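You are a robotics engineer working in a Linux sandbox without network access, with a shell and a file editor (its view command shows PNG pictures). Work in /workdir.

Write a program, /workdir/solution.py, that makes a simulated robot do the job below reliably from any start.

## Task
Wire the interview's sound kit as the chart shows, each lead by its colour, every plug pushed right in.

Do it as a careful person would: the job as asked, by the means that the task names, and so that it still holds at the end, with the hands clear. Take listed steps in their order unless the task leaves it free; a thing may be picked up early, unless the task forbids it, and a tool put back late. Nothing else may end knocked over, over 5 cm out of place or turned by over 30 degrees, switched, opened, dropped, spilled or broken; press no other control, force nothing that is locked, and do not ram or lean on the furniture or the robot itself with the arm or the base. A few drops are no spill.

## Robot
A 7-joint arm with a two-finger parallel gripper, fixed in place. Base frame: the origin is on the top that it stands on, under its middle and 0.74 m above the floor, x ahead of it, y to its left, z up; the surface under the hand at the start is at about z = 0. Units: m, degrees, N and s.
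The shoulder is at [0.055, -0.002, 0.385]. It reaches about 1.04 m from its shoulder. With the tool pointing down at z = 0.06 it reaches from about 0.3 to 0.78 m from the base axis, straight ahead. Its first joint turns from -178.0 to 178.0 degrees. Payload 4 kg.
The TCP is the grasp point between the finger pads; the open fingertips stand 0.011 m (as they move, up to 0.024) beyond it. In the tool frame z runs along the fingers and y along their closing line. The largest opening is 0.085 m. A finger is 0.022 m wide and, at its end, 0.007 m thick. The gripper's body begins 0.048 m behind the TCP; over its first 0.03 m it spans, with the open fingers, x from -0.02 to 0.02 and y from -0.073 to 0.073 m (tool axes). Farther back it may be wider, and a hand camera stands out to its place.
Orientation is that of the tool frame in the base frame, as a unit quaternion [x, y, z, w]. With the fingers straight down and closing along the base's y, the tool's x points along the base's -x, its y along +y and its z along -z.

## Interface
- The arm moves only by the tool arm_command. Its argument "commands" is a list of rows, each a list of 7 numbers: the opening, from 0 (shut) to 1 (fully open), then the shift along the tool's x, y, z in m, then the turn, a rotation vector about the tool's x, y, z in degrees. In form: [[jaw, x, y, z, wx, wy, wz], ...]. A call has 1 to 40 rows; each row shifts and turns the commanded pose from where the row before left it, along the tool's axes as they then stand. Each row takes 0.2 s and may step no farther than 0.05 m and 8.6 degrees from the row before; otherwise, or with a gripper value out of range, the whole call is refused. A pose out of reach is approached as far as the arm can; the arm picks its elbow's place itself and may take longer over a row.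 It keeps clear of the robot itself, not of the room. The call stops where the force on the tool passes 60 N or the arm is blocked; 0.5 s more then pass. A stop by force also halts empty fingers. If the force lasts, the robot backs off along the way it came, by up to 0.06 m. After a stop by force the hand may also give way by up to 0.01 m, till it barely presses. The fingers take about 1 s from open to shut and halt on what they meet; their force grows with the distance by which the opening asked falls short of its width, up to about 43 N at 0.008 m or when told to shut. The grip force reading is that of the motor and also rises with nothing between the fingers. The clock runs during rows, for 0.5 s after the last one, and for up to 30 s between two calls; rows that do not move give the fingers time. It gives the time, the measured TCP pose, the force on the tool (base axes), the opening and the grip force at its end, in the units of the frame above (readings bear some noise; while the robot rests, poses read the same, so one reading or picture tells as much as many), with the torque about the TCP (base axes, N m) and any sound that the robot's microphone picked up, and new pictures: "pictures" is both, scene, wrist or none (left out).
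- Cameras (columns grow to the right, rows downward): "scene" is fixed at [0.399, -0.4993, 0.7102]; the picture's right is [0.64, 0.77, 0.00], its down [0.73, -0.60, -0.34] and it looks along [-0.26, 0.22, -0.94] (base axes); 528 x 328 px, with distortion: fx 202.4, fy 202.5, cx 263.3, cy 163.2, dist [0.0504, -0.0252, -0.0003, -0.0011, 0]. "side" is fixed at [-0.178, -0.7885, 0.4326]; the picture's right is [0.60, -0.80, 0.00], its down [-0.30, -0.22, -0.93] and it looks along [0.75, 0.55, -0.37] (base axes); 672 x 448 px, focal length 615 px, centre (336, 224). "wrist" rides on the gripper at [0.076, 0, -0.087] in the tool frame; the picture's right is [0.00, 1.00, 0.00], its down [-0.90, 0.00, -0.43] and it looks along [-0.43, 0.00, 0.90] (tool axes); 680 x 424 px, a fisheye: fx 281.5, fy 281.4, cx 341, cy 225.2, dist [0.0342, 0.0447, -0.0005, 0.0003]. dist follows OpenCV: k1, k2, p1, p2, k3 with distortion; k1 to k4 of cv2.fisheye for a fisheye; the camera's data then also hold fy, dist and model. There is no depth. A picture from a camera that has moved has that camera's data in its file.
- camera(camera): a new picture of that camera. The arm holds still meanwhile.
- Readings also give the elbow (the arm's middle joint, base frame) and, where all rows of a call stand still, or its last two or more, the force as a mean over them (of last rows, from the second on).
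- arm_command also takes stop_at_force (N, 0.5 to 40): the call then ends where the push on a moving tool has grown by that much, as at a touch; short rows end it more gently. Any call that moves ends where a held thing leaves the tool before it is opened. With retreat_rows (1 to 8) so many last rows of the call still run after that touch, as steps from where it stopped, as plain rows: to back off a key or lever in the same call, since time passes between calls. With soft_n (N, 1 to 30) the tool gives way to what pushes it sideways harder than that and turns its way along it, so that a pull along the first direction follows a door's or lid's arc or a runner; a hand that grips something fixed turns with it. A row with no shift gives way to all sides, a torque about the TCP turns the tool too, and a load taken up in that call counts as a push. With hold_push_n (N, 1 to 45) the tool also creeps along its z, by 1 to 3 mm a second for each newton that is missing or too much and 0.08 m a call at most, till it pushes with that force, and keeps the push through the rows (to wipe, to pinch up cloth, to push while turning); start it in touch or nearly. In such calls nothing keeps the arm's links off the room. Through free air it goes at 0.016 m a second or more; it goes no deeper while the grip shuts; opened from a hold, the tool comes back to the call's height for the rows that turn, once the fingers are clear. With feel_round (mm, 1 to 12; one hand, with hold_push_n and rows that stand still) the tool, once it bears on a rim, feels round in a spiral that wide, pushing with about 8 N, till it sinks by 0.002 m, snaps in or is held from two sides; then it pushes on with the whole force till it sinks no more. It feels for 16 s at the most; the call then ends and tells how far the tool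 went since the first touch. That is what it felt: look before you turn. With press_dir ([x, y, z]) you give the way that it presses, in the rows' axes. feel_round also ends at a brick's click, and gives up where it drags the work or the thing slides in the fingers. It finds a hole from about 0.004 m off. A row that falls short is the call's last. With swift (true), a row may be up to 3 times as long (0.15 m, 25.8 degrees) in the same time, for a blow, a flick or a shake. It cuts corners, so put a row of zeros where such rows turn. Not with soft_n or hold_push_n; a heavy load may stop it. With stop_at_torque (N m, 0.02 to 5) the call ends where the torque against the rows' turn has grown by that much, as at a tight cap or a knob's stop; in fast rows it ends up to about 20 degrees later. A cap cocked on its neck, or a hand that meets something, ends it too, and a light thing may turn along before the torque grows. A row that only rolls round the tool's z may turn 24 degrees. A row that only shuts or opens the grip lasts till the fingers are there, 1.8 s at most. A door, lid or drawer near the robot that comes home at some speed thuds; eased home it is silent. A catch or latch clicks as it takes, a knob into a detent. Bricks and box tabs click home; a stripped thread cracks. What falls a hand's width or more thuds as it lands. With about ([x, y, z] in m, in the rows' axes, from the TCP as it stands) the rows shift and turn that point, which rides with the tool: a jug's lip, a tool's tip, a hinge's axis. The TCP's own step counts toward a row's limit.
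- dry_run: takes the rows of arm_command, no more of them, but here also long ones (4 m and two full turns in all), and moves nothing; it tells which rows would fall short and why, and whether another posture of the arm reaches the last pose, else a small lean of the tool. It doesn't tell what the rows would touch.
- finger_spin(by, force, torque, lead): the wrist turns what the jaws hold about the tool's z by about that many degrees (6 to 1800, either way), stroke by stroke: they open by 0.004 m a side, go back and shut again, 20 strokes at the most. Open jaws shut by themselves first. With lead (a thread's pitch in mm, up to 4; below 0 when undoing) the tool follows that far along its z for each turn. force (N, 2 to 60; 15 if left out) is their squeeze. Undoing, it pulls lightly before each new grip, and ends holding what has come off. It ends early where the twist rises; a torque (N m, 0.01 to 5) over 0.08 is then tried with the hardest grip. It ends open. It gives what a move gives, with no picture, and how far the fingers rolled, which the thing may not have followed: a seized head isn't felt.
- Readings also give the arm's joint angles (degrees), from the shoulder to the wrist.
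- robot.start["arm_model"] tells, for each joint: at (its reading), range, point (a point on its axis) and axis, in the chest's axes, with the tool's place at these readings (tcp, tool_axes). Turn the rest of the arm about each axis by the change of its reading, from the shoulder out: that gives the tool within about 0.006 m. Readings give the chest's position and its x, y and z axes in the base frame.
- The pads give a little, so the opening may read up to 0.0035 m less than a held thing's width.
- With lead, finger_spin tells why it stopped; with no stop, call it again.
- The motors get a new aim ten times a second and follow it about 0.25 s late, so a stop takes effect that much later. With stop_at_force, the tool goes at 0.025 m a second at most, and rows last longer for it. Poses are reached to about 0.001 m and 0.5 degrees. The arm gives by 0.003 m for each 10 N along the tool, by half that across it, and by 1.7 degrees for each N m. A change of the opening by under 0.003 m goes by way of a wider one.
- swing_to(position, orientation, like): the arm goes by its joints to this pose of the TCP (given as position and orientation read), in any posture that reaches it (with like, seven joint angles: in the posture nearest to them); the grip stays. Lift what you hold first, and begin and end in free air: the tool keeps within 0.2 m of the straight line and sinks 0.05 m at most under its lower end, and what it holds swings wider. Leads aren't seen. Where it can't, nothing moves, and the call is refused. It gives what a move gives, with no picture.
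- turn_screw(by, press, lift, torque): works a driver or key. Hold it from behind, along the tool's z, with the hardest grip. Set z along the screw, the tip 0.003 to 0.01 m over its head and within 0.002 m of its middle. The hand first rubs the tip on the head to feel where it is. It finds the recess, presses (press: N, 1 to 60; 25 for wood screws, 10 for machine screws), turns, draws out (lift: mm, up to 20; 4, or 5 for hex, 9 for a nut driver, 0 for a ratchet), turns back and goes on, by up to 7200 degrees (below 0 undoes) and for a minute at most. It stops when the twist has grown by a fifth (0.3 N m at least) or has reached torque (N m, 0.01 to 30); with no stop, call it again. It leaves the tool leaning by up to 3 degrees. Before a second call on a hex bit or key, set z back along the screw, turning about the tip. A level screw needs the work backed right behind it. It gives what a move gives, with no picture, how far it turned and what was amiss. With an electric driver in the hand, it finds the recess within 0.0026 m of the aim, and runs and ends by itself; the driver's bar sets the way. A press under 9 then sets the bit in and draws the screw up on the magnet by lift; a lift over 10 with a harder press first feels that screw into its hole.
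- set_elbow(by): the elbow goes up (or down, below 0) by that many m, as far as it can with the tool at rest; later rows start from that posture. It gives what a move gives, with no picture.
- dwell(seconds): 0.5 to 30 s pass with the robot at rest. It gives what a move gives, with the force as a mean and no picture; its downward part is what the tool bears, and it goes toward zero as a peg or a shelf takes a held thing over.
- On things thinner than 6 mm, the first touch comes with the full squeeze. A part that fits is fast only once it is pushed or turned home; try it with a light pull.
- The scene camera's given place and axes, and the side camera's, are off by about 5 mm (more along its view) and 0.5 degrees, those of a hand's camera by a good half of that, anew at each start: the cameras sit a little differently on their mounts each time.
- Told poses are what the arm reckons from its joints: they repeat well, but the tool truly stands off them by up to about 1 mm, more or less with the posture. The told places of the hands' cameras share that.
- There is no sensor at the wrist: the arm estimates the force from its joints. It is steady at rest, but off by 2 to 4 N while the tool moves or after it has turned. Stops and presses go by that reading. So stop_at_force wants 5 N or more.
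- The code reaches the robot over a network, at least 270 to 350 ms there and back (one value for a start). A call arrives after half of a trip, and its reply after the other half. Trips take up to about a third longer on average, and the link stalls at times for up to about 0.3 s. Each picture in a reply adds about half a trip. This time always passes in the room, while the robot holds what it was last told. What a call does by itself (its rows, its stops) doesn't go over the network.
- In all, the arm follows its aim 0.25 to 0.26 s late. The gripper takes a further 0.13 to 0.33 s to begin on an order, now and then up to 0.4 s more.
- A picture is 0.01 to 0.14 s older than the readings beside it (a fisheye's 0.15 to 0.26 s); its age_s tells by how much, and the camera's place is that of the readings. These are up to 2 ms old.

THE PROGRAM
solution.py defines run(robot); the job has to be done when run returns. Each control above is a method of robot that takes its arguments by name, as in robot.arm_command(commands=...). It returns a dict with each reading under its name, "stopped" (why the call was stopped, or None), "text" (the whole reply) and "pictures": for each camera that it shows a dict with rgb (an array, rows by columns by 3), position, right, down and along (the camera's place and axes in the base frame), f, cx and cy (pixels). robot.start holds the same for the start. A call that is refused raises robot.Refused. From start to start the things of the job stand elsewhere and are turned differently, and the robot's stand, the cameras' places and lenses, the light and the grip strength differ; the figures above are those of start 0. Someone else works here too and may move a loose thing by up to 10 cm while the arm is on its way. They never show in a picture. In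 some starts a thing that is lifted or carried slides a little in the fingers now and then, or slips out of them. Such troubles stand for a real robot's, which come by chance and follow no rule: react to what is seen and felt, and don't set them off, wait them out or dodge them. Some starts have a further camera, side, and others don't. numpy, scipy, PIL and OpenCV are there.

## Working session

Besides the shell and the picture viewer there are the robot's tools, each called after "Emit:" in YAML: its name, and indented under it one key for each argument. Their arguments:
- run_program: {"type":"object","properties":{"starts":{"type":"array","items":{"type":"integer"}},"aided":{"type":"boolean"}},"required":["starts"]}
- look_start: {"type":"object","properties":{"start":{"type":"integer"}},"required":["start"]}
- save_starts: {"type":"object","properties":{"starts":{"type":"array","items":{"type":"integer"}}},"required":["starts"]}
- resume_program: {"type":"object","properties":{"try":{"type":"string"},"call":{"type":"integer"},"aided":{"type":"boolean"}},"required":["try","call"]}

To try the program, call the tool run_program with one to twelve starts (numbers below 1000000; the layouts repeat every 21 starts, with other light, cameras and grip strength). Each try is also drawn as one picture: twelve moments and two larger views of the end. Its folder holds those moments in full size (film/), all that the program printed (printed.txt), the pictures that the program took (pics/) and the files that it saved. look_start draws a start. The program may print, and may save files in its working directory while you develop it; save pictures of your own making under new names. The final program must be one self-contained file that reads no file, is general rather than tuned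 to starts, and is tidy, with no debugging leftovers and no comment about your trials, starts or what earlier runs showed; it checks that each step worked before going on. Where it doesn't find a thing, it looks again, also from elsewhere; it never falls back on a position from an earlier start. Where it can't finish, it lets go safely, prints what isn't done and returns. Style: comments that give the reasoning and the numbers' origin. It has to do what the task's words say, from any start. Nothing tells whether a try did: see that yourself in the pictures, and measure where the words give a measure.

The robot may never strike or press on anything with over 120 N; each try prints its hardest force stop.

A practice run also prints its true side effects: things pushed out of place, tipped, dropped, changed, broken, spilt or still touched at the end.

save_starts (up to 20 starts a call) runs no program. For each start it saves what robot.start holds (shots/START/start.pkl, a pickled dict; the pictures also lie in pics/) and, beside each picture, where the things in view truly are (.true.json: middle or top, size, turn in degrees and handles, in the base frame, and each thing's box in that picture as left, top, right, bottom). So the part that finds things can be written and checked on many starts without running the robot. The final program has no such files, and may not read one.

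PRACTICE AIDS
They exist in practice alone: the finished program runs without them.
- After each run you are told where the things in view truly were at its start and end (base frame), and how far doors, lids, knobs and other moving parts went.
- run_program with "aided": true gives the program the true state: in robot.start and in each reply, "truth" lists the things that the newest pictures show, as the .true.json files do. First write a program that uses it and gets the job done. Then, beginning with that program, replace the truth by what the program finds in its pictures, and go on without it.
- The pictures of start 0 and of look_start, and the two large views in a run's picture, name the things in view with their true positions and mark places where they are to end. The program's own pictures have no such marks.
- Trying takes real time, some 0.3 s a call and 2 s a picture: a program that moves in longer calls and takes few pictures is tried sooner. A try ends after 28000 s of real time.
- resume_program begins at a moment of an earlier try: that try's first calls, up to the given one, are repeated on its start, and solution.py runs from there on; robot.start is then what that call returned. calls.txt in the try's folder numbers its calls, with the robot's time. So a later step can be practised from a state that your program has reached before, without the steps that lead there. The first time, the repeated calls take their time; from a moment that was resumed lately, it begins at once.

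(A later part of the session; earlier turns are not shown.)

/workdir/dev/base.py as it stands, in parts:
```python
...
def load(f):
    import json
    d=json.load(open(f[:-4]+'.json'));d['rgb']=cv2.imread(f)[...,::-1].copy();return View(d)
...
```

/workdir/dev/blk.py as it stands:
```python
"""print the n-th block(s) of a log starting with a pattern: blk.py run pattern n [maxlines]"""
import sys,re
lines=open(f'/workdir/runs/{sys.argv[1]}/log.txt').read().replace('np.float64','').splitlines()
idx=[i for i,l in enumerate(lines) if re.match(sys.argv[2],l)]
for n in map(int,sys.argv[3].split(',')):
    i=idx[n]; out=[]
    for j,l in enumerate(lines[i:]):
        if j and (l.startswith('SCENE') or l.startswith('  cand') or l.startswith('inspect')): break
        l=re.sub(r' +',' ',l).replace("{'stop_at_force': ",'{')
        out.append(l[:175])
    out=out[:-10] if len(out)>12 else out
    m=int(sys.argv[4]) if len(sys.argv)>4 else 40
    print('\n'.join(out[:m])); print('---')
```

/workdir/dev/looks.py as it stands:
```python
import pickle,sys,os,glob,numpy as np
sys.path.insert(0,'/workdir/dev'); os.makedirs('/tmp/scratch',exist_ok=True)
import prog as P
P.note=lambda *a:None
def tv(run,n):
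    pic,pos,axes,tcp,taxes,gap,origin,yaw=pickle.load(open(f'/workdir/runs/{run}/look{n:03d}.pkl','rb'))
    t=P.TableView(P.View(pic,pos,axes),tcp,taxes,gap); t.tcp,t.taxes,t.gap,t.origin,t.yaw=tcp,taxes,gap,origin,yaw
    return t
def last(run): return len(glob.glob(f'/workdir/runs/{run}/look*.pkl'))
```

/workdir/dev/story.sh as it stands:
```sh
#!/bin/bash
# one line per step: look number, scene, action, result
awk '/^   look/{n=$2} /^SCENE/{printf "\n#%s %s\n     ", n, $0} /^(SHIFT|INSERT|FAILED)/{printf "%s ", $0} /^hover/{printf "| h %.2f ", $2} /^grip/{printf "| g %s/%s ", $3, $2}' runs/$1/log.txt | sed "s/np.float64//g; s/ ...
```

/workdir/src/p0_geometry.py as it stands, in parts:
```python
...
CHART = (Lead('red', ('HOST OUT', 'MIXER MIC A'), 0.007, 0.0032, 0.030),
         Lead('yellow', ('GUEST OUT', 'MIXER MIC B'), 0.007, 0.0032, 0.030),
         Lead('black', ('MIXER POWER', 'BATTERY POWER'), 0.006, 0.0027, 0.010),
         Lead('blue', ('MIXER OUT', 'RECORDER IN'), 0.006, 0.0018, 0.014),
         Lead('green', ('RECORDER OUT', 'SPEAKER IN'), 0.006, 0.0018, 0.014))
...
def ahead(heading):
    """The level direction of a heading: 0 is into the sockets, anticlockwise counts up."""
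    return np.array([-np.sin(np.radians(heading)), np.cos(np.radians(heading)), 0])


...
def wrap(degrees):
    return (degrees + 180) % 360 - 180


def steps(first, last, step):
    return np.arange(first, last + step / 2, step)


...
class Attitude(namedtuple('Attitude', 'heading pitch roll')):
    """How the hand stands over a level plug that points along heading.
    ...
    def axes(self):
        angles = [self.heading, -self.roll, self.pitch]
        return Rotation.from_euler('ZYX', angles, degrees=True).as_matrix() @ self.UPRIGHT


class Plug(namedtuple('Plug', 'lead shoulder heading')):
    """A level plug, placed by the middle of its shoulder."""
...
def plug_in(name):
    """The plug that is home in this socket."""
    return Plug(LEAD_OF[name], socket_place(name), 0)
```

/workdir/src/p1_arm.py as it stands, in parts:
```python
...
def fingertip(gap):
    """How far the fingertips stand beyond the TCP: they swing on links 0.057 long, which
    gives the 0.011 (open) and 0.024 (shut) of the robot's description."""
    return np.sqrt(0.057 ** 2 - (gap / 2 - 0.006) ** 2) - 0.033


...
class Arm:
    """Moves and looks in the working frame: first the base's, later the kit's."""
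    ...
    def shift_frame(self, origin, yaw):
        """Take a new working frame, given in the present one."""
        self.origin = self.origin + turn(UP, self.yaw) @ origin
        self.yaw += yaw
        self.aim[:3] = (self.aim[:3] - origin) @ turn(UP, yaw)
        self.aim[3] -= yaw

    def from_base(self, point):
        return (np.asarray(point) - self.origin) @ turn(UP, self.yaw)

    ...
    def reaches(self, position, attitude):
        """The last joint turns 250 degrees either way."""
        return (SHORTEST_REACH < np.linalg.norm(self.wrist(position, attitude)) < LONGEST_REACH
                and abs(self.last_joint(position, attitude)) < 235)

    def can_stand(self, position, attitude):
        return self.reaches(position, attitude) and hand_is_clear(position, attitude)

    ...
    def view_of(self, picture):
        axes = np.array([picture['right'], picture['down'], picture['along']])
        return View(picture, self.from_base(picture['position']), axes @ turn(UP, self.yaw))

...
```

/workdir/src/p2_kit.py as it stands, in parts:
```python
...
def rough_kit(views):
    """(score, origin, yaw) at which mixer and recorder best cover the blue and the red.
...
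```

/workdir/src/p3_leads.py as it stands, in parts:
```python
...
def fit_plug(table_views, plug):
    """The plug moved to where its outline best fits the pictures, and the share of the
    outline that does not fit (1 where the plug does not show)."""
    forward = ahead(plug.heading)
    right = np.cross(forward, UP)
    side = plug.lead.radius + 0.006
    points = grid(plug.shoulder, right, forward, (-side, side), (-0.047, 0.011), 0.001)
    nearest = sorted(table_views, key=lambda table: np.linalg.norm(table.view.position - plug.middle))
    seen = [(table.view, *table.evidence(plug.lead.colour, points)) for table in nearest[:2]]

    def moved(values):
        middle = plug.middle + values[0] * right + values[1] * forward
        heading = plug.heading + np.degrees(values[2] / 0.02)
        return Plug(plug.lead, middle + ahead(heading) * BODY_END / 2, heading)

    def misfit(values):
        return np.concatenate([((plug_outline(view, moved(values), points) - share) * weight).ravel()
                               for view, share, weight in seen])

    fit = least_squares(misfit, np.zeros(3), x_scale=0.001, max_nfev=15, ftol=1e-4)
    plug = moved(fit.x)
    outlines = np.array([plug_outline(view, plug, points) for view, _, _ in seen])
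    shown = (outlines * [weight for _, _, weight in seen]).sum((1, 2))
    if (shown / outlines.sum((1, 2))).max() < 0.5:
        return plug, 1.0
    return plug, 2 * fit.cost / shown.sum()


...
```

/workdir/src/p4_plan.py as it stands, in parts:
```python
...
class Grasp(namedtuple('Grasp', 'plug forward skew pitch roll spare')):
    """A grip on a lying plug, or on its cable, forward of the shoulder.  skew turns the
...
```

View /tmp/scratch/a.png

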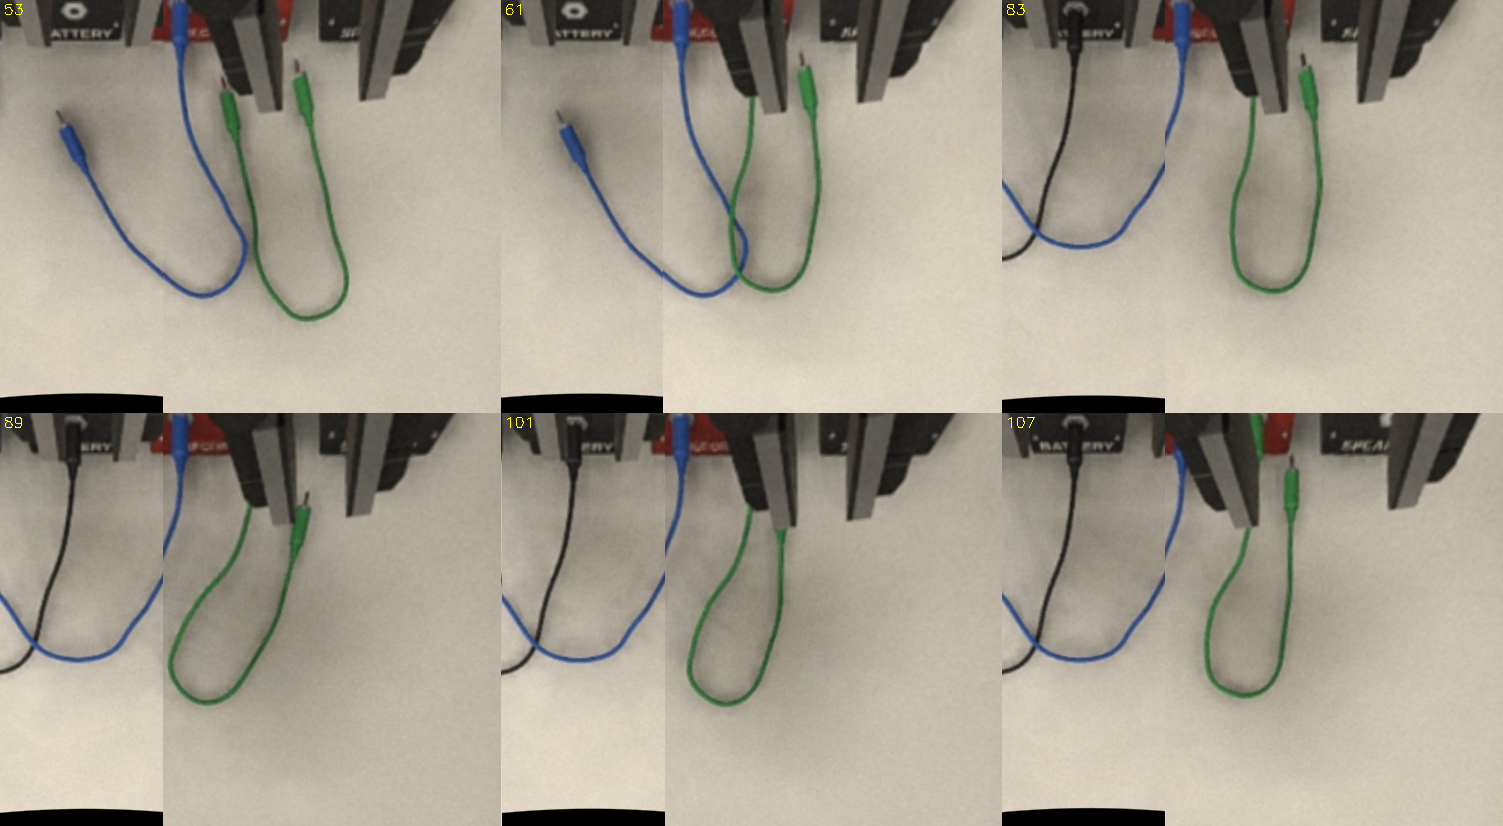

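View /tmp/scratch/top.png

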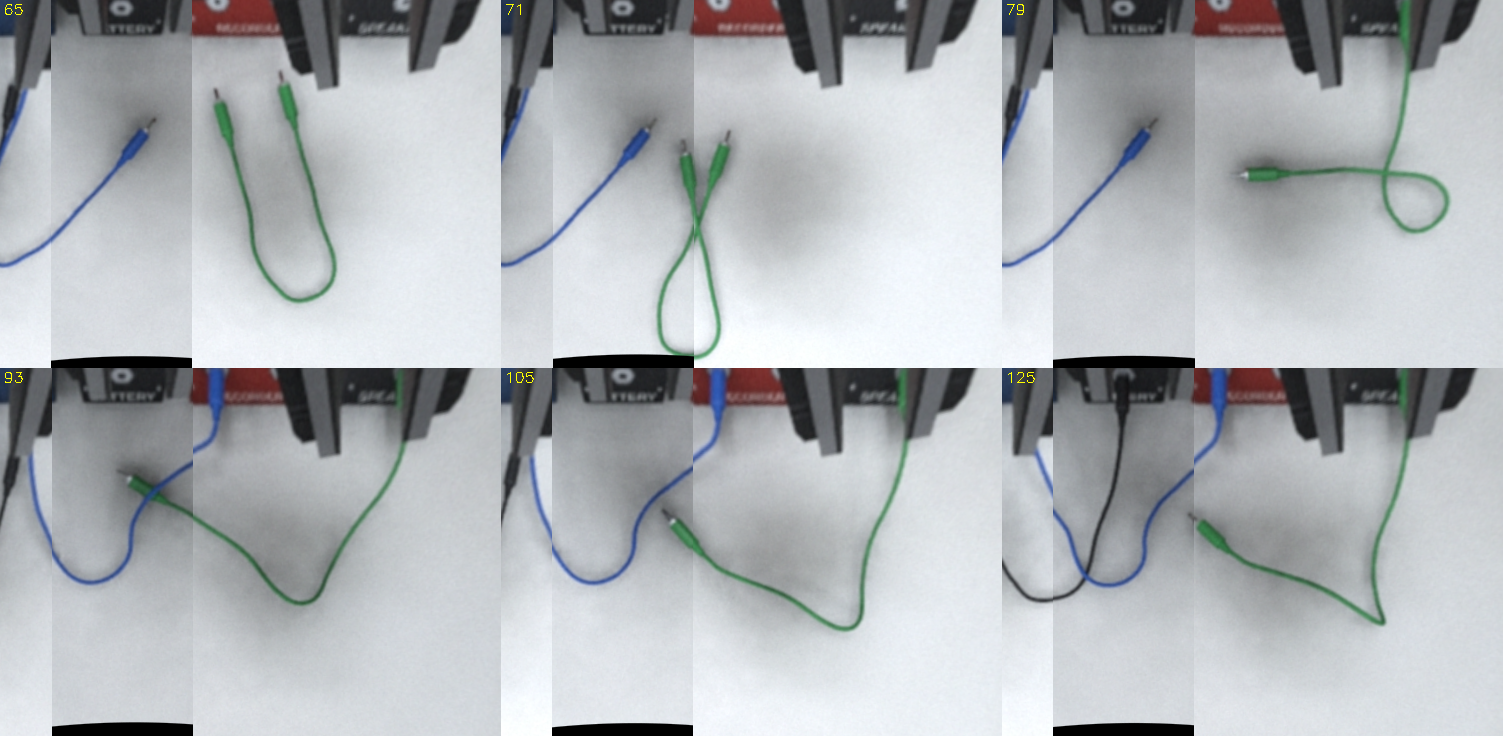

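```bash
cd /workdir && grep -h "^KIT" runs/00[78]*/log.txt | sed 's/  */ /g' | cut -c1-45 | sort | awk '{print}' | tr '\n' ';'; echo; dev/story.sh 008_start11 | cut -c1-200; cat > dev/reach.py <<'E'
from looks import *
from prog import *
class R: start=dict(position=[0,0,0],orientation=[0,1,0,0])
def arm_at(o,yaw):
    a=Arm(R); a.shift_frame(np.array([*o,0]),yaw); return a
def ins(arm,hold,pitch,name):
    for roll in sorted(steps(-10, 56, 2), key=abs):
        at = Attitude(0, pitch, roll)
        p = plug_in(name).at(hold) - fingertip(0.012) * at.axes()[:, 2]
        if arm.can_stand(p, at) and arm.reaches(p + [0, -0.06, 0.03], at): return int(roll)
if __name__=='__main__':
  for o,yaw in (((.4363,-.1457),0),((.405,.211),45),((.44,.176),45),((.476,.141),45)):
    arm=arm_at(o,yaw); print(o,yaw,'base',arm.from_base([0,0,0]).round(3))
    for name in ('RECORDER OUT','SPEAKER IN','HOST OUT','MIXER MIC A'):
        print('  ',name,{h:[ins(arm,h/1e3,p,name) for p in (-12,-6,0,6,12,18,24,30)] for h in (-16,-21,-26)})
    for pitch in (-6,0,12,24):
        print('   pitch',pitch,{(y,hd):round(max([x for x in steps(0.1,.5,.005) if (lambda g:arm.reaches(g.position,g.attitude))(Grasp(Plug(CHART[4],np.array([x,y/1e3,.006])+ahead(hd)*.015,hd),-.02,0,pitch,12,0))]+[0])*1e3) for y in (-50,-100) for hd in (-20,10,45)})
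E
cd dev && python3 reach.py
```

```text
KIT [ 0.4345 -0.1446 0. ] -0.0098 [-0.0003 -0;KIT [ 0.4349 -0.145 0. ] -0.0076 [ 0.0024 0.0;KIT [0.4096 0.2046 0. ] 44.9248 [ 0.0027 -0.0;KIT [0.4097 0.2047 0. ] 45.0436 [ 0.0021 0.00;KIT [0.4097 0.2051 0. ] 45.0035 [-0.0039 -0.0;KIT [0.41 0.2044 0. ] 44.9353 [ 0.0012 0.0028;KIT [0.41 0.2049 0. ] 44.9611 [ 0.0009 0.0006;KIT [0.4101 0.2046 0. ] 45.0046 [ 0.0009 -0.0;KIT [0.4102 0.205 0. ] 45.0255 [ 0.0021 -0.00;KIT [0.4104 0.2049 0. ] 45.0242 [ 0.0007 -0.0;KIT [0.4107 0.2046 0. ] 45.0793 [-0. 0.0023 0;KIT [0.4444 0.1702 0. ] 45.0058 [ 0.0007 0.00;KIT [0.4451 0.1694 0. ] 44.983 [ 0.0001 0.004;KIT [0.4451 0.1699 0. ] 44.9955 [ 0.0026 -0.0;KIT [0.4452 0.1699 0. ] 44.99 [ 0.0021 0.002 ;KIT [0.4808 0.1345 0. ] 45.0253 [ 0.004 -0.00;

#5 [(R -204 -58 23) (R -259 -82 23) (Y -86 -153 1) (Y -25 -153 -1) (K 5 -59 -12) (K -53 -48 -11) (B 248 -158 -19) (B 191 -138 -19) (G 324 -67 33) (G 373 -34 32)]
 INSERT HOST OUT [-0.2592 -0.0817] (-0.016 0 12 0 0.004) | h 0.02 | g 0.014/0.014 
#13 [(R -202 -51 6) (Y -85 -154 0) (Y -25 -153 -1) (K 5 -60 -11) (K -53 -48 -11) (B 248 -158 -19) (B 192 -138 -19) (G 323 -66 33) (G 375 -34 35)]
 INSERT RECORDER IN [ 0.2482 -0.1578] (-0.016 0 12 4 0.004) | h 0.04 | g 0.0121/0.012 
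#21 [(R -202 -51 6) (Y -86 -154 0) (Y -25 -153 -2) (K 5 -59 -10) (K -54 -48 -11) (B 160 -98 33) (G 323 -66 33) (G 374 -35 33)]
 INSERT MIXER OUT [ 0.1599 -0.098] (-0.016 0 12 0 0.004) | h 0.03 | g 0.0117/0.012 
#29 [(R -202 -51 6) (Y -86 -154 0) (Y -26 -154 -1) (K 5 -59 -11) (K -54 -48 -11) (G 374 -35 34) (G 323 -66 32)]
 INSERT GUEST OUT [-0.0858 -0.1538] (-0.016 0 12 0 0.004) | h 0.01 | g 0.014/0.014 
#37 [(R -201 -51 5) (Y -25 -153 -3) (K 6 -59 -11) (K -52 -47 -11) (G 374 -35 35) (G 323 -66 32)]
 INSERT MIXER MIC A [-0.2009 -0.051] (-0.016 0 12 4 0.004) | h 0.02 | g 0.014/0.014 
#45 [(Y -25 -153 -3) (K 6 -60 -11) (K -52 -48 -11) (G 374 -34 34) (G 323 -66 32)]
 INSERT MIXER POWER [ 0.0058 -0.0596] (-0.016 0 12 0 0.004) | h 0.02 | g 0.0121/0.012 
#53 [(Y -37 -140 -63) (K -53 -51 -11) (G 374 -34 35) (G 323 -66 32)]
 INSERT MIXER MIC B [-0.0374 -0.1399] (-0.016 0 12 0 0.0025) | h 0.01 | g 0.014/0.014 
#61 [(K -56 -49 12) (G 374 -34 34) (G 323 -66 32)]
 SHIFT K 0.22 [-0.0563 -0.0486] (-0.028 0 20 0 0.003) -> [ 0.0037 -0.095] 0.0 | h 0.09 | g 0.0117/0.012 
#67 [(K -46 -88 29) (G 374 -35 34) (G 323 -66 32)]
 INSERT BATTERY POWER [-0.0456 -0.0878] (-0.016 0 12 0 0.004) | h 0.19 | g 0.0121/0.012 FAILED BATTERY POWER 
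#74 [(K -42 -90 29) (G 374 -34 34) (G 323 -66 32)]
 INSERT BATTERY POWER [-0.0421 -0.09] (-0.016 0 12 0 0.004) | h 0.04 | g 0.0121/0.012 
#82 [(G 374 -35 34) (G 323 -66 33)]
 SHIFT G 0.5 [ 0.3226 -0.0658] (-0.043 0 -12 0 0.003) -> [ 0.2926 -0.075] 0.0 | h 0.13 | g 0.007/0.0075 
#88 [(G 372 -35 11) (G 291 -75 13)]
 INSERT RECORDER OUT [ 0.2905 -0.0746] (-0.016 0 12 12 0.004) | h 0.10 | g 0.0117/0.012 
#96 [(G 372 -33 1)]
 SHIFT G 1.12 [ 0.3721 -0.0325] (-0.043 -35 20 14 0.003) -> [ 0.3021 -0.095] 0.0 | h 0.06 | g 0.0/0.0075 
#102 [(G 377 -33 -3)]
 SHIFT G 1.47 [ 0.3766 -0.0334] (-0.043 -35 20 8 0.003) -> [ 0.3066 -0.095] 0.0 | h 0.07 | g 0.0/0.0075 
#108 [(G 386 -38 -11)]
 SHIFT G 1.6 [ 0.3864 -0.038] (-0.016 0 20 19 0.003) -> [ 0.3064 -0.095] 0.0 | h 0.09 | g 0.0117/0.012 
#114 [(G 342 -67 -22)]
 SHIFT G 2.08 [ 0.3417 -0.0669] (-0.028 0 8 19 0.003) -> [ 0.3017 -0.095] 0.0 | h 0.12 | g 0.0/0.012 
#120 [(G 347 -67 -22)]
 SHIFT G 2.97 [ 0.3468 -0.0668] (-0.058 -35 20 0 0.003) -> [ 0.2768 -0.095] 0.0 | h 1.00 
#126 [(G 347 -66 -21)]
 INSERT SPEAKER IN [ 0.3469 -0.0664] (-0.016 0 24 12 0.004) | h 0.11 | g 0.0121/0.012 
(0.4363, -0.1457) 0 base [-0.436  0.146  0.   ]
   RECORDER OUT {-16: [None, None, None, 2, 4, 6, 10, 14], -21: [None, None, 0, 2, 4, 6, 10, 16], -26: [None, None, 0, 2, 4, 8, 12, 16]}
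   SPEAKER IN {-16: [None, None, None, None, 40, 38, 30, 38], -21: [None, None, 42, 40, 38, 36, 30, 38], -26: [None, None, 42, 40, 38, 36, 32, 40]}
   HOST OUT {-16: [None, None, None, None, -8, 0, 0, 0], -21: [None, None, 56, 52, -6, 0, 0, 0], -26: [None, None, 56, 50, -6, 0, 0, 0]}
   MIXER MIC A {-16: [None, None, 0, 0, 0, 0, 0, 0], -21: [None, None, 0, 0, 0, 0, 0, 0], -26: [None, 0, 0, 0, 0, 0, 0, 0]}
   pitch -6 {(-50, -20): 385, (-50, 10): 395, (-50, 45): 375, (-100, -20): 370, (-100, 10): 380, (-100, 45): 360}
   pitch 0 {(-50, -20): 390, (-50, 10): 380, (-50, 45): 345, (-100, -20): 375, (-100, 10): 360, (-100, 45): 325}
   pitch 12 {(-50, -20): 390, (-50, 10): 340, (-50, 45): 275, (-100, -20): 370, (-100, 10): 315, (-100, 45): 250}
   pitch 24 {(-50, -20): 380, (-50, 10): 290, (-50, 45): 200, (-100, -20): 355, (-100, 10): 260, (-100, 45): 170}
(0.405, 0.211) 45 base [-0.436  0.137  0.   ]
   RECORDER OUT {-16: [None, None, None, 2, 2, 6, 8, 12], -21: [None, None, 0, 2, 4, 6, 8, 12], -26: [None, None, 0, 2, 4, 6, 10, 12]}
   SPEAKER IN {-16: [None, None, None, None, 40, 38, 28, 34], -21: [None, None, 42, 40, 38, 36, 28, 34], -26: [None, None, 42, 40, 38, 36, 30, 36]}
   HOST OUT {-16: [None, None, None, None, 56, -10, 0, 0], -21: [None, None, None, None, 56, -8, 0, 0], -26: [None, None, None, None, 56, -6, 0, 0]}
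   MIXER MIC A {-16: [None, None, 0, 0, 0, 0, 0, 0], -21: [None, None, 0, 0, 0, 0, 0, 0], -26: [None, 0, 0, 0, 0, 0, 0, 0]}
   pitch -6 {(-50, -20): 375, (-50, 10): 390, (-50, 45): 375, (-100, -20): 365, (-100, 10): 375, (-100, 45): 360}
   pitch 0 {(-50, -20): 380, (-50, 10): 375, (-50, 45): 345, (-100, -20): 370, (-100, 10): 360, (-100, 45): 330}
   pitch 12 {(-50, -20): 390, (-50, 10): 340, (-50, 45): 280, (-100, -20): 375, (-100, 10): 325, (-100, 45): 260}
   pitch 24 {(-50, -20): 385, (-50, 10): 300, (-50, 45): 210, (-100, -20): 365, (-100, 10): 275, (-100, 45): 185}
(0.44, 0.176) 45 base [-0.436  0.187  0.   ]
   RECORDER OUT {-16: [None, None, None, None, 6, 10, 14, 18], -21: [None, None, 2, 4, 6, 10, 14, 18], -26: [None, None, 2, 4, 8, 10, 14, 20]}
   SPEAKER IN {-16: [None, None, None, None, 40, 38, 34, 42], -21: [None, None, 42, 40, 38, 36, 34, 42], -26: [None, None, 42, 40, 38, 36, 36, 44]}
   HOST OUT {-16: [None, None, None, None, -6, 0, 0, 0], -21: [None, None, None, 54, -4, 0, 0, 0], -26: [None, None, None, -10, -2, 0, 0, 0]}
   MIXER MIC A {-16: [None, None, 0, 0, 0, 0, 0, 0], -21: [None, None, 0, 0, 0, 0, 0, 0], -26: [None, 0, 0, 0, 0, 0, 0, 0]}
   pitch -6 {(-50, -20): 365, (-50, 10): 375, (-50, 45): 360, (-100, -20): 355, (-100, 10): 360, (-100, 45): 345}
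   pitch 0 {(-50, -20): 370, (-50, 10): 360, (-50, 45): 330, (-100, -20): 355, (-100, 10): 345, (-100, 45): 310}
   pitch 12 {(-50, -20): 375, (-50, 10): 325, (-50, 45): 260, (-100, -20): 355, (-100, 10): 300, (-100, 45): 235}
   pitch 24 {(-50, -20): 365, (-50, 10): 275, (-50, 45): 185, (-100, -20): 340, (-100, 10): 245, (-100, 45): 155}
(0.476, 0.141) 45 base [-0.436  0.237  0.   ]
   RECORDER OUT {-16: [None, None, None, None, 10, 14, 20, 26], -21: [None, None, 6, 8, 12, 16, 20, 26], -26: [None, None, 6, 8, 12, 16, 20, 28]}
   SPEAKER IN {-16: [None, None, None, None, 40, 38, 42, 56], -21: [None, None, 42, 40, 38, 36, 44, None], -26: [None, None, 42, 40, 38, 36, 44, None]}
   HOST OUT {-16: [None, None, None, -2, 0, 0, 0, 0], -21: [None, None, -8, 0, 0, 0, 0, 0], -26: [None, 56, -8, 0, 0, 0, 0, 0]}
   MIXER MIC A {-16: [None, None, 0, 0, 0, 0, 0, 0], -21: [None, None, 0, 0, 0, 0, 0, 0], -26: [None, 0, 0, 0, 0, 0, 0, 0]}
   pitch -6 {(-50, -20): 355, (-50, 10): 360, (-50, 45): 340, (-100, -20): 340, (-100, 10): 345, (-100, 45): 320}
   pitch 0 {(-50, -20): 355, (-50, 10): 345, (-50, 45): 305, (-100, -20): 335, (-100, 10): 320, (-100, 45): 280}
   pitch 12 {(-50, -20): 355, (-50, 10): 300, (-50, 45): 235, (-100, -20): 330, (-100, 10): 270, (-100, 45): 205}
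   pitch 24 {(-50, -20): 340, (-50, 10): 245, (-50, 45): 155, (-100, -20): 305, (-100, 10): 210, (-100, 45): 120}
```

```bash
cd /workdir && cat > dev/lay.py <<'E'
from reach import *
import json
KITS=[((.4347,-.1448),0),((.410,.2048),45),((.445,.1698),45),((.4808,.1345),45)]
def layout(s):
    th={(t['name'],tuple(t['centre'])):t for f in glob.glob(f'/workdir/shots/{s}/pics/*true.json') for t in json.load(open(f))['things']}
    return list(th.values())
if __name__=='__main__':
    print(set(t['name'] for t in layout(1)))
    print(json.dumps(layout(1)[0])[:400])
    class R2: pass
    for s in list(range(9))+[30]+list(range(10,21)):
        st=pickle.load(open(f'/workdir/shots/{s}/start.pkl','rb')); a=Arm(R)
        sc,o,yaw=rough_kit([a.view_of(p) for p in st['pictures'].values()])
        print(s,round(sc,2),o[:2].round(3),yaw,'side' in st['pictures'],end=' | ')
        best=min(KITS,key=lambda k:np.linalg.norm(o[:2]-k[0])); arm=arm_at(*best); print(KITS.index(best),round(np.linalg.norm(o[:2]-best[0]),3),end=' ')
        for c in ('red','green'):
            print(c,sorted((*np.round(arm.from_base(t['centre'])[:2]*1e3).astype(int).tolist(),round(wrap(t['yaw']-best[1]))) for t in layout(s) if t['name']==c+' plug'),end=' ')
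        print()
E
cd dev && python3 lay.py
```

```text
{'black lead', 'blue lead', 'yellow lead', 'green plug', 'black plug', 'blue plug', 'red plug', 'yellow plug', 'green lead', 'red lead'}
{"name": "red lead", "centre": [0.382, -0.156, 0.003], "corners": [[0.4, -0.22, 0.002], [0.438, -0.195, 0.002], [0.358, -0.071, 0.007], [0.309, -0.105, 0.007]], "top_z": 0.007, "box": [154, 198, 210, 216]}
0 0.31 [ 0.43  -0.144] -6 True | 0 0.005 red [(-209, -99, -10), (-150, -109, -10)] green [(383, -75, 27), (436, -47, 27)] 
1 0.37 [0.416 0.206] 42 True | 1 0.006 red [(-285, -115, -10), (-226, -126, -10)] green [(361, -51, -10), (421, -61, -10)] 
2 0.4 [0.416 0.22 ] 42 True | 1 0.016 red [(-299, -88, 9), (-240, -78, 9)] green [(337, -66, 24), (392, -41, 24)] 
3 0.38 [ 0.444 -0.158] 0 True | 0 0.016 red [(-148, -168, 0), (-83, -170, -4)] green [(317, -144, -3), (377, -147, -3)] 
4 0.32 [0.444 0.178] 42 True | 2 0.008 red [(-304, -82, 22), (-249, -59, 22)] green [(378, -61, -19), (434, -80, -19)] 
5 0.42 [0.416 0.22 ] 45 True | 1 0.016 red [(-227, -155, 16), (-170, -138, 16)] green [(285, -183, -24), (340, -208, -24)] 
6 0.41 [0.416 0.206] 45 True | 1 0.006 red [(-248, -74, 2), (-188, -72, 2)] green [(289, -90, 22), (345, -68, 22)] 
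7 0.4 [0.444 0.164] 48 True | 2 0.006 red [(-217, -159, -21), (-162, -180, -21)] green [(284, -57, 13), (342, -44, 13)] 
8 0.35 [0.402 0.206] 42 True | 1 0.008 red [(-246, -110, 28), (-216, -91, 33)] green [(318, -112, -7), (378, -119, -7)] 
30 0.35 [0.486 0.136] 45 True | 3 0.005 red [(-272, -134, 30), (-224, -110, 28)] green [(250, -75, 16), (309, -59, 16)] 
10 0.4 [0.458 0.164] 45 True | 2 0.014 red [(-258, -83, 32), (-202, -58, 31)] green [(318, -178, 23), (374, -155, 23)] 
11 0.41 [0.458 0.178] 45 True | 2 0.015 red [(-263, -73, 23), (-208, -49, 23)] green [(323, -65, 34), (373, -32, 34)] 
12 0.41 [0.416 0.206] 45 True | 1 0.006 red [(-253, -61, -11), (-195, -72, -11)] green [(291, -101, -33), (342, -132, -32)] 
13 0.37 [0.402 0.206] 42 True | 1 0.008 red [(-282, -60, 4), (-223, -56, 4)] green [(274, -109, -14), (332, -124, -14)] 
14 0.39 [0.416 0.206] 45 True | 1 0.006 red [(-295, -74, -8), (-235, -83, -8)] green [(262, -219, -7), (321, -228, -7)] 
15 0.38 [0.43 0.22] 45 True | 1 0.025 red [(-220, -155, 39), (-172, -124, 36)] green [(313, -108, 32), (364, -76, 32)] 
16 0.36 [0.416 0.206] 45 True | 1 0.006 red [(-208, -73, -5), (-149, -77, -5)] green [(258, -104, -5), (318, -109, -5)] 
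17 0.35 [0.458 0.164] 45 True | 2 0.014 red [(-220, -68, -16), (-162, -85, -16)] green [(356, -122, 31), (407, -91, 31)] 
18 0.42 [0.444 0.164] 45 True | 2 0.006 red [(-277, -127, 6), (-218, -121, 6)] green [(358, -103, -18), (415, -121, -18)] 
19 0.36 [ 0.43  -0.158] 0 True | 0 0.014 red [(-266, -129, -1), (-206, -130, -1)] green [(364, -58, -17), (421, -75, -17)] 
20 0.34 [ 0.444 -0.144] 0 True | 0 0.009 red [(-262, -104, -3), (-203, -107, -3)] green [(363, -119, 22), (418, -97, 22)] 
```

```bash
cd /workdir && cat > dev/green.sh <<'E'
#!/bin/bash
# the steps that concern one colour letter
dev/story.sh $1 | python3 -c "
import sys,re
c='${2:-G}'; L=sys.stdin.read().split('\n')
names={'G':('SPEAKER','RECORDER OUT'),'R':('HOST','MIC A'),'Y':('GUEST','MIC B'),'K':('POWER',),'B':('MIXER OUT','RECORDER IN')}[c]
for a,b in zip(L,L[1:]):
    if a.startswith('#') and ('SHIFT '+c in b or any(n in b for n in names)):
        print('  ',a.split()[0],''.join(re.findall(r'\('+c+r' [^)]*\)',a)),b.replace(' 0.003)',')').replace(' 0.004)',')'))
"
E
chmod +x dev/green.sh; for s in 1 2 4 5 6 8 10 12 13; do echo $s; dev/green.sh 008_start$s; done
```

```text
1
   #61 (G 420 -64 -11)(G 361 -54 -10)  INSERT RECORDER OUT [ 0.3607 -0.0542] (-0.016 0 12 12) | h 0.08 | g 0.0116/0.012 
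   #83 (G 420 -63 -26)  SHIFT G 0.59 [ 0.4197 -0.0629] (-0.016 -35 32 0) -> [ 0.3297 -0.085] 0.0 | h 0.08 | g 0.012/0.012 
   #89 (G 346 -74 -29)  INSERT SPEAKER IN [ 0.3459 -0.074] (-0.016 0 18 4) | h 0.08 | g 0.012/0.012 
2
   #69 (G 338 -68 23)(G 392 -43 23)  SHIFT G 0.28 [ 0.3379 -0.0684] (-0.016 0 0 8) -> [ 0.3079 -0.075] 0.0 | h 0.09 | g 0.0116/0.012 
   #75 (G 308 -73 10)(G 391 -42 8)  INSERT RECORDER OUT [ 0.308 -0.0729] (-0.016 0 12 8) | h 0.10 | g 0.012/0.012 
   #83 (G 390 -41 -9)  SHIFT G 1.21 [ 0.3902 -0.0405] (-0.058 -35 44 0) -> [ 0.3002 -0.095] 0.0 | h 0.05 | g 0.0028/0.004 
   #89 (G 352 -100 -45)  INSERT SPEAKER IN [ 0.3524 -0.1002] (-0.016 0 12 4) | h 0.10 | g 0.012/0.012 
4
   #75 (G 378 -62 -22)(G 433 -83 -21)  SHIFT G 0.35 [ 0.3777 -0.0618] (-0.016 0 8 14) -> [ 0.3177 -0.075] 0.0 | h 0.09 | g 0.0115/0.012 
   #81 (G 318 -74 0)(G 433 -83 -21)  SHIFT G 0.95 [ 0.3179 -0.074] (-0.016 0 8 14) -> [ 0.2979 -0.095] 0.0 | h 0.08 | g 0.0115/0.012 
   #87 (G 433 -83 -21)(G 296 -93 6)  INSERT RECORDER OUT [ 0.2959 -0.0934] (-0.016 0 12 12) | h 0.08 | g 0.0115/0.012 
   #95 (G 433 -81 -36)  SHIFT G 0.69 [ 0.4331 -0.0811] (-0.028 -35 32 0) -> [ 0.2931 -0.095] 0.0 | h 0.10 | g 0.0056/0.012 
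   #101 (G 345 -75 -31)  INSERT SPEAKER IN [ 0.3445 -0.0745] (-0.016 0 12 8) | h 0.10 | g 0.0121/0.012 
5
   #61 (G 338 -210 -24)(G 283 -186 -24)  INSERT RECORDER OUT [ 0.2833 -0.1856] (-0.016 0 12 4) | h 0.08 | g 0.0121/0.012 
   #69 (G 394 -190 -80)  INSERT SPEAKER IN [ 0.3935 -0.1904] (-0.016 0 30 0) | h 0.11 | g 0.0121/0.012 
6
   #53 (G 289 -94 21)(G 345 -72 21)  INSERT RECORDER OUT [ 0.2892 -0.0939] (-0.016 0 12 8) | h 0.07 | g 0.012/0.012 
   #81 (G 354 -52 0)  SHIFT G 0.38 [ 0.3536 -0.0518] (-0.028 0 0 8) -> [ 0.3336 -0.075] 0.0 | h 0.06 | g 0.012/0.012 
   #87 (G 344 -62 -11)  INSERT SPEAKER IN [ 0.344 -0.0623] (-0.016 0 18 12) | h 0.06 | g 0.012/0.012 
8
   #69 (G 378 -122 -8)(G 318 -114 -7)  INSERT RECORDER OUT [ 0.3181 -0.1143] (-0.016 0 12 8) | h 0.08 | g 0.012/0.012 
   #77 (G 394 -106 -40)  INSERT SPEAKER IN [ 0.3943 -0.1055] (-0.016 0 18 12) | h 0.08 | g 0.012/0.012 
10
   #75 (G 320 -181 23)(G 375 -157 22)  SHIFT G 0.32 [ 0.32 -0.1808] (-0.016 0 -24 0) -> [ 0.28 -0.145] 0.0 | h 0.10 | g 0.0121/0.012 
   #81 (G 280 -145 3)(G 374 -151 -2)  INSERT RECORDER OUT [ 0.2803 -0.1445] (-0.016 0 12 12) | h 0.09 | g 0.0117/0.012 
   #89 (G 399 -130 -52)  INSERT SPEAKER IN [ 0.3995 -0.1296] (-0.016 0 24 12) | h 0.09 | g 0.0121/0.012 
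12
   #5 (G 339 -134 -33)(G 289 -103 -33)  INSERT RECORDER OUT [ 0.2887 -0.1029] (-0.016 0 12 0) | h 0.09 | g 0.012/0.012 
   #13 (G 384 -106 -36)  INSERT SPEAKER IN [ 0.3845 -0.1065] (-0.016 0 12 12) | h 0.09 | g 0.012/0.012 
13
   #13 (G 331 -127 -15)(G 273 -112 -14)  INSERT RECORDER OUT [ 0.2732 -0.1118] (-0.016 0 12 0) | h 0.07 | g 0.0119/0.012 
   #21 (G 374 -79 -23)  INSERT SPEAKER IN [ 0.3736 -0.0792] (-0.016 0 12 12) | h 0.08 | g 0.0119/0.012 
```

```bash
cd /workdir && python3 dev/blk.py 008_start11 "INSERT BATTERY" 0,1 16; cat > dev/jumps.py <<'E'
"""plugs that moved between two surveys although their lead was not touched; hover misses; odd pokes"""
import re,glob,sys,ast,numpy as np
col={'HOST':'red','MIC A':'red','GUEST':'yellow','MIC B':'yellow','POWER':'black','MIXER OUT':'blue','RECORDER IN':'blue','RECORDER OUT':'green','SPEAKER':'green'}
for f in sorted(glob.glob(f'runs/{sys.argv[1]}_start*/log.txt')):
    prev=None; act=None; k=0
    for l in open(f):
        if l.startswith('SCENE'):
            S=ast.literal_eval(l[6:]); k+=1
            if prev:
                for p in S:
                    d=min([np.hypot(p[1]-q[1],p[2]-q[2]) for q in prev if q[0]==p[0]]+[999])
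                    if p[0]!=act and d>20: print(f[5:-8],k,'moved',p,round(d),'after',act)
            prev=S; act=None
        elif l.startswith('INSERT'): act=next(v for k_,v in col.items() if k_ in l)
        elif l.startswith('SHIFT'): act=l.split()[1]
        elif l.startswith('hover'):
            m=float(l.split()[1]); d=np.array(re.findall(r'\[([^\]]*)\]',l)[0].split(),float)
            if 0.25<m<1 or (m<1 and np.linalg.norm(d)>3): print(f[5:-8],k,l[:70].strip())
        elif 'left the tool' in l: print(f[5:-8],k,act,'left tool',l[:60])
E
python3 dev/jumps.py 008
```

```text
INSERT BATTERY POWER [-0.0456 -0.0878 0.006 ] (-0.016, 0, 12, 0, 0.004)
 cmd 16 t 456.7 [ -38.3 -102. 75.3] [29.3 11.9 -0.3] [-1.2, 1.2, -0.7] 0.0203 
 look 68
hover 0.1893 [-0.0999 -0.8338 0. ] 1.8124 [-0.3508 -0.5187 0.03 ]
 cmd 12 {12} t 460.7 [-42.5 -92.4 26.9] [30.8 12.2 0.3] [-0.1, -0.6, -0.4] 0.0203 
 cmd 2 t 462.6 [-42.3 -92.4 27.1] [31.2 12.2 0.3] [0.6, -1.1, -0.1] 0.0121 
grip 0.012 0.0121 [0.3021 0.5335 0.7374]
 look 69
 cmd 56 {12} t 471.2 [ 52.8 -84.8 81.3] [15.1 13.5 -1.2] [-6.9, -1.2, -2.3] 0.0121 stopped in row 30: the force on the tool changed by as much as was asked; the commanded po 
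 cmd 37 {12} t 479.6 [-39.3 -95.3 28.8] [30.9 11.4 0.4] [-0.1, -0.5, 1.4] 0.0121 
 cmd 2 t 480.9 [-36. -97.7 30. ] [30.9 11.4 0.4] [-0.9, -0.5, 0.2] 0.0121 
 cmd 2 t 482.6 [-36. -97.7 29.9] [30.9 11.4 0.4] [-0.6, -0.5, 0.4] 0.0195 
 cmd 8 t 485.1 [ -29.4 -108.1 151.7] [30.9 11.4 0.4] [0.4, -1.1, -0.3] 0.0195 
FAILED BATTERY POWER
---
INSERT BATTERY POWER [-0.0421 -0.09 0.006 ] (-0.016, 0, 12, 0, 0.004)
 cmd 16 t 506.6 [ -34.6 -104.3 75.5] [29.1 12.1 0.3] [0.1, -0.3, 1.2] 0.0195 
 look 75
hover 0.0402 [ 0.1067 -0.4777 0. ] 0.6284 [-0.2344 -0.6477 0.23 ]
 cmd 13 {12} t 510.8 [-39.1 -94.6 26.5] [30.1 11.8 -0.2] [0.8, 1.0, 0.3] 0.0195 
 cmd 2 t 512.7 [-39. -94.7 26.7] [30.1 11.8 -0.2] [1.0, 1.0, 0.3] 0.0121 
grip 0.012 0.0121 [0.1891 0.282 0.3374]
 look 76
 cmd 54 {12} t 523.6 [135.9 -85.6 85.5] [ 4. 11.8 -0.2] [-0.3, -0.8, -0.2] 0.0121 
 cmd 54 {12} t 527.8 [160.3 -37.2 59.1] [ 0.1 11.7 -0.1] [-0.3, -0.4, 0.2] 0.0121 
 look 77
 cmd 3 t 530.0 [160. -33.6 58.5] [ 0.1 12.2 0.2] [-0.5, -1.6, -0.2] 0.0121 
 cmd 8 {24} t 532.5 [159.7 -25.9 58.9] [-0.1 11.1 0.1] [6.8, -5.1, -2.6] 0.0121 
poke [-0.1145 0. -0.1003] [-0.2 4. -0.2]
 cmd 14 {24} t 536.2 [159.3 -16.7 59.3] [-0.6 10. 0.3] [17.5, -16.9, -3.1] 0.0121 snap
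push 24 [-0.3 12.8 -0.4] True
---
008_start1 11 hover 0.0794 [3.386  1.3562 0.    ] -1.876 [ 0.3382 -0.2725 -1.4847]
008_start11 13 hover 0.064 [-2.0465  3.6196  0.    ] 1.9041 [-0.9025  0.9287 -0.2888]
008_start11 14 hover 0.0691 [-1.6252  3.8543  0.    ] 1.8522 [-0.4624  1.3476 -2.445
008_start11 16 green left tool    cmd 2  t 759.0 [329.7 -79.   32.8] [-22.7   8.2  19.2] [0
008_start13 8 moved ('yellow', -33, -85, -36) 65 after red
008_start13 8 moved ('black', -1, -89, 48) 32 after red
008_start2 11 hover 0.0478 [5.2166 3.2078 0.    ] -5.52 [0.1184 0.0272 0.4287]
008_start2 12 hover 0.1024 [-2.854  -2.5806  0.    ] -0.2407 [-0.1484  0.7439 -0.694
008_start30 2 moved ('red', -248, -83, 44) 46 after yellow
008_start30 15 hover 0.0383 [-1.2497 -3.1661  0.    ] 0.9127 [ 0.3261  1.5772 -0.4677
008_start7 5 moved ('red', -171, -225, -107) 48 after yellow
008_start7 26 green left tool    cmd 2  t 1007.7 [324.6 -64.   29.6] [-1.6  7.9 14. ] [-1.
```

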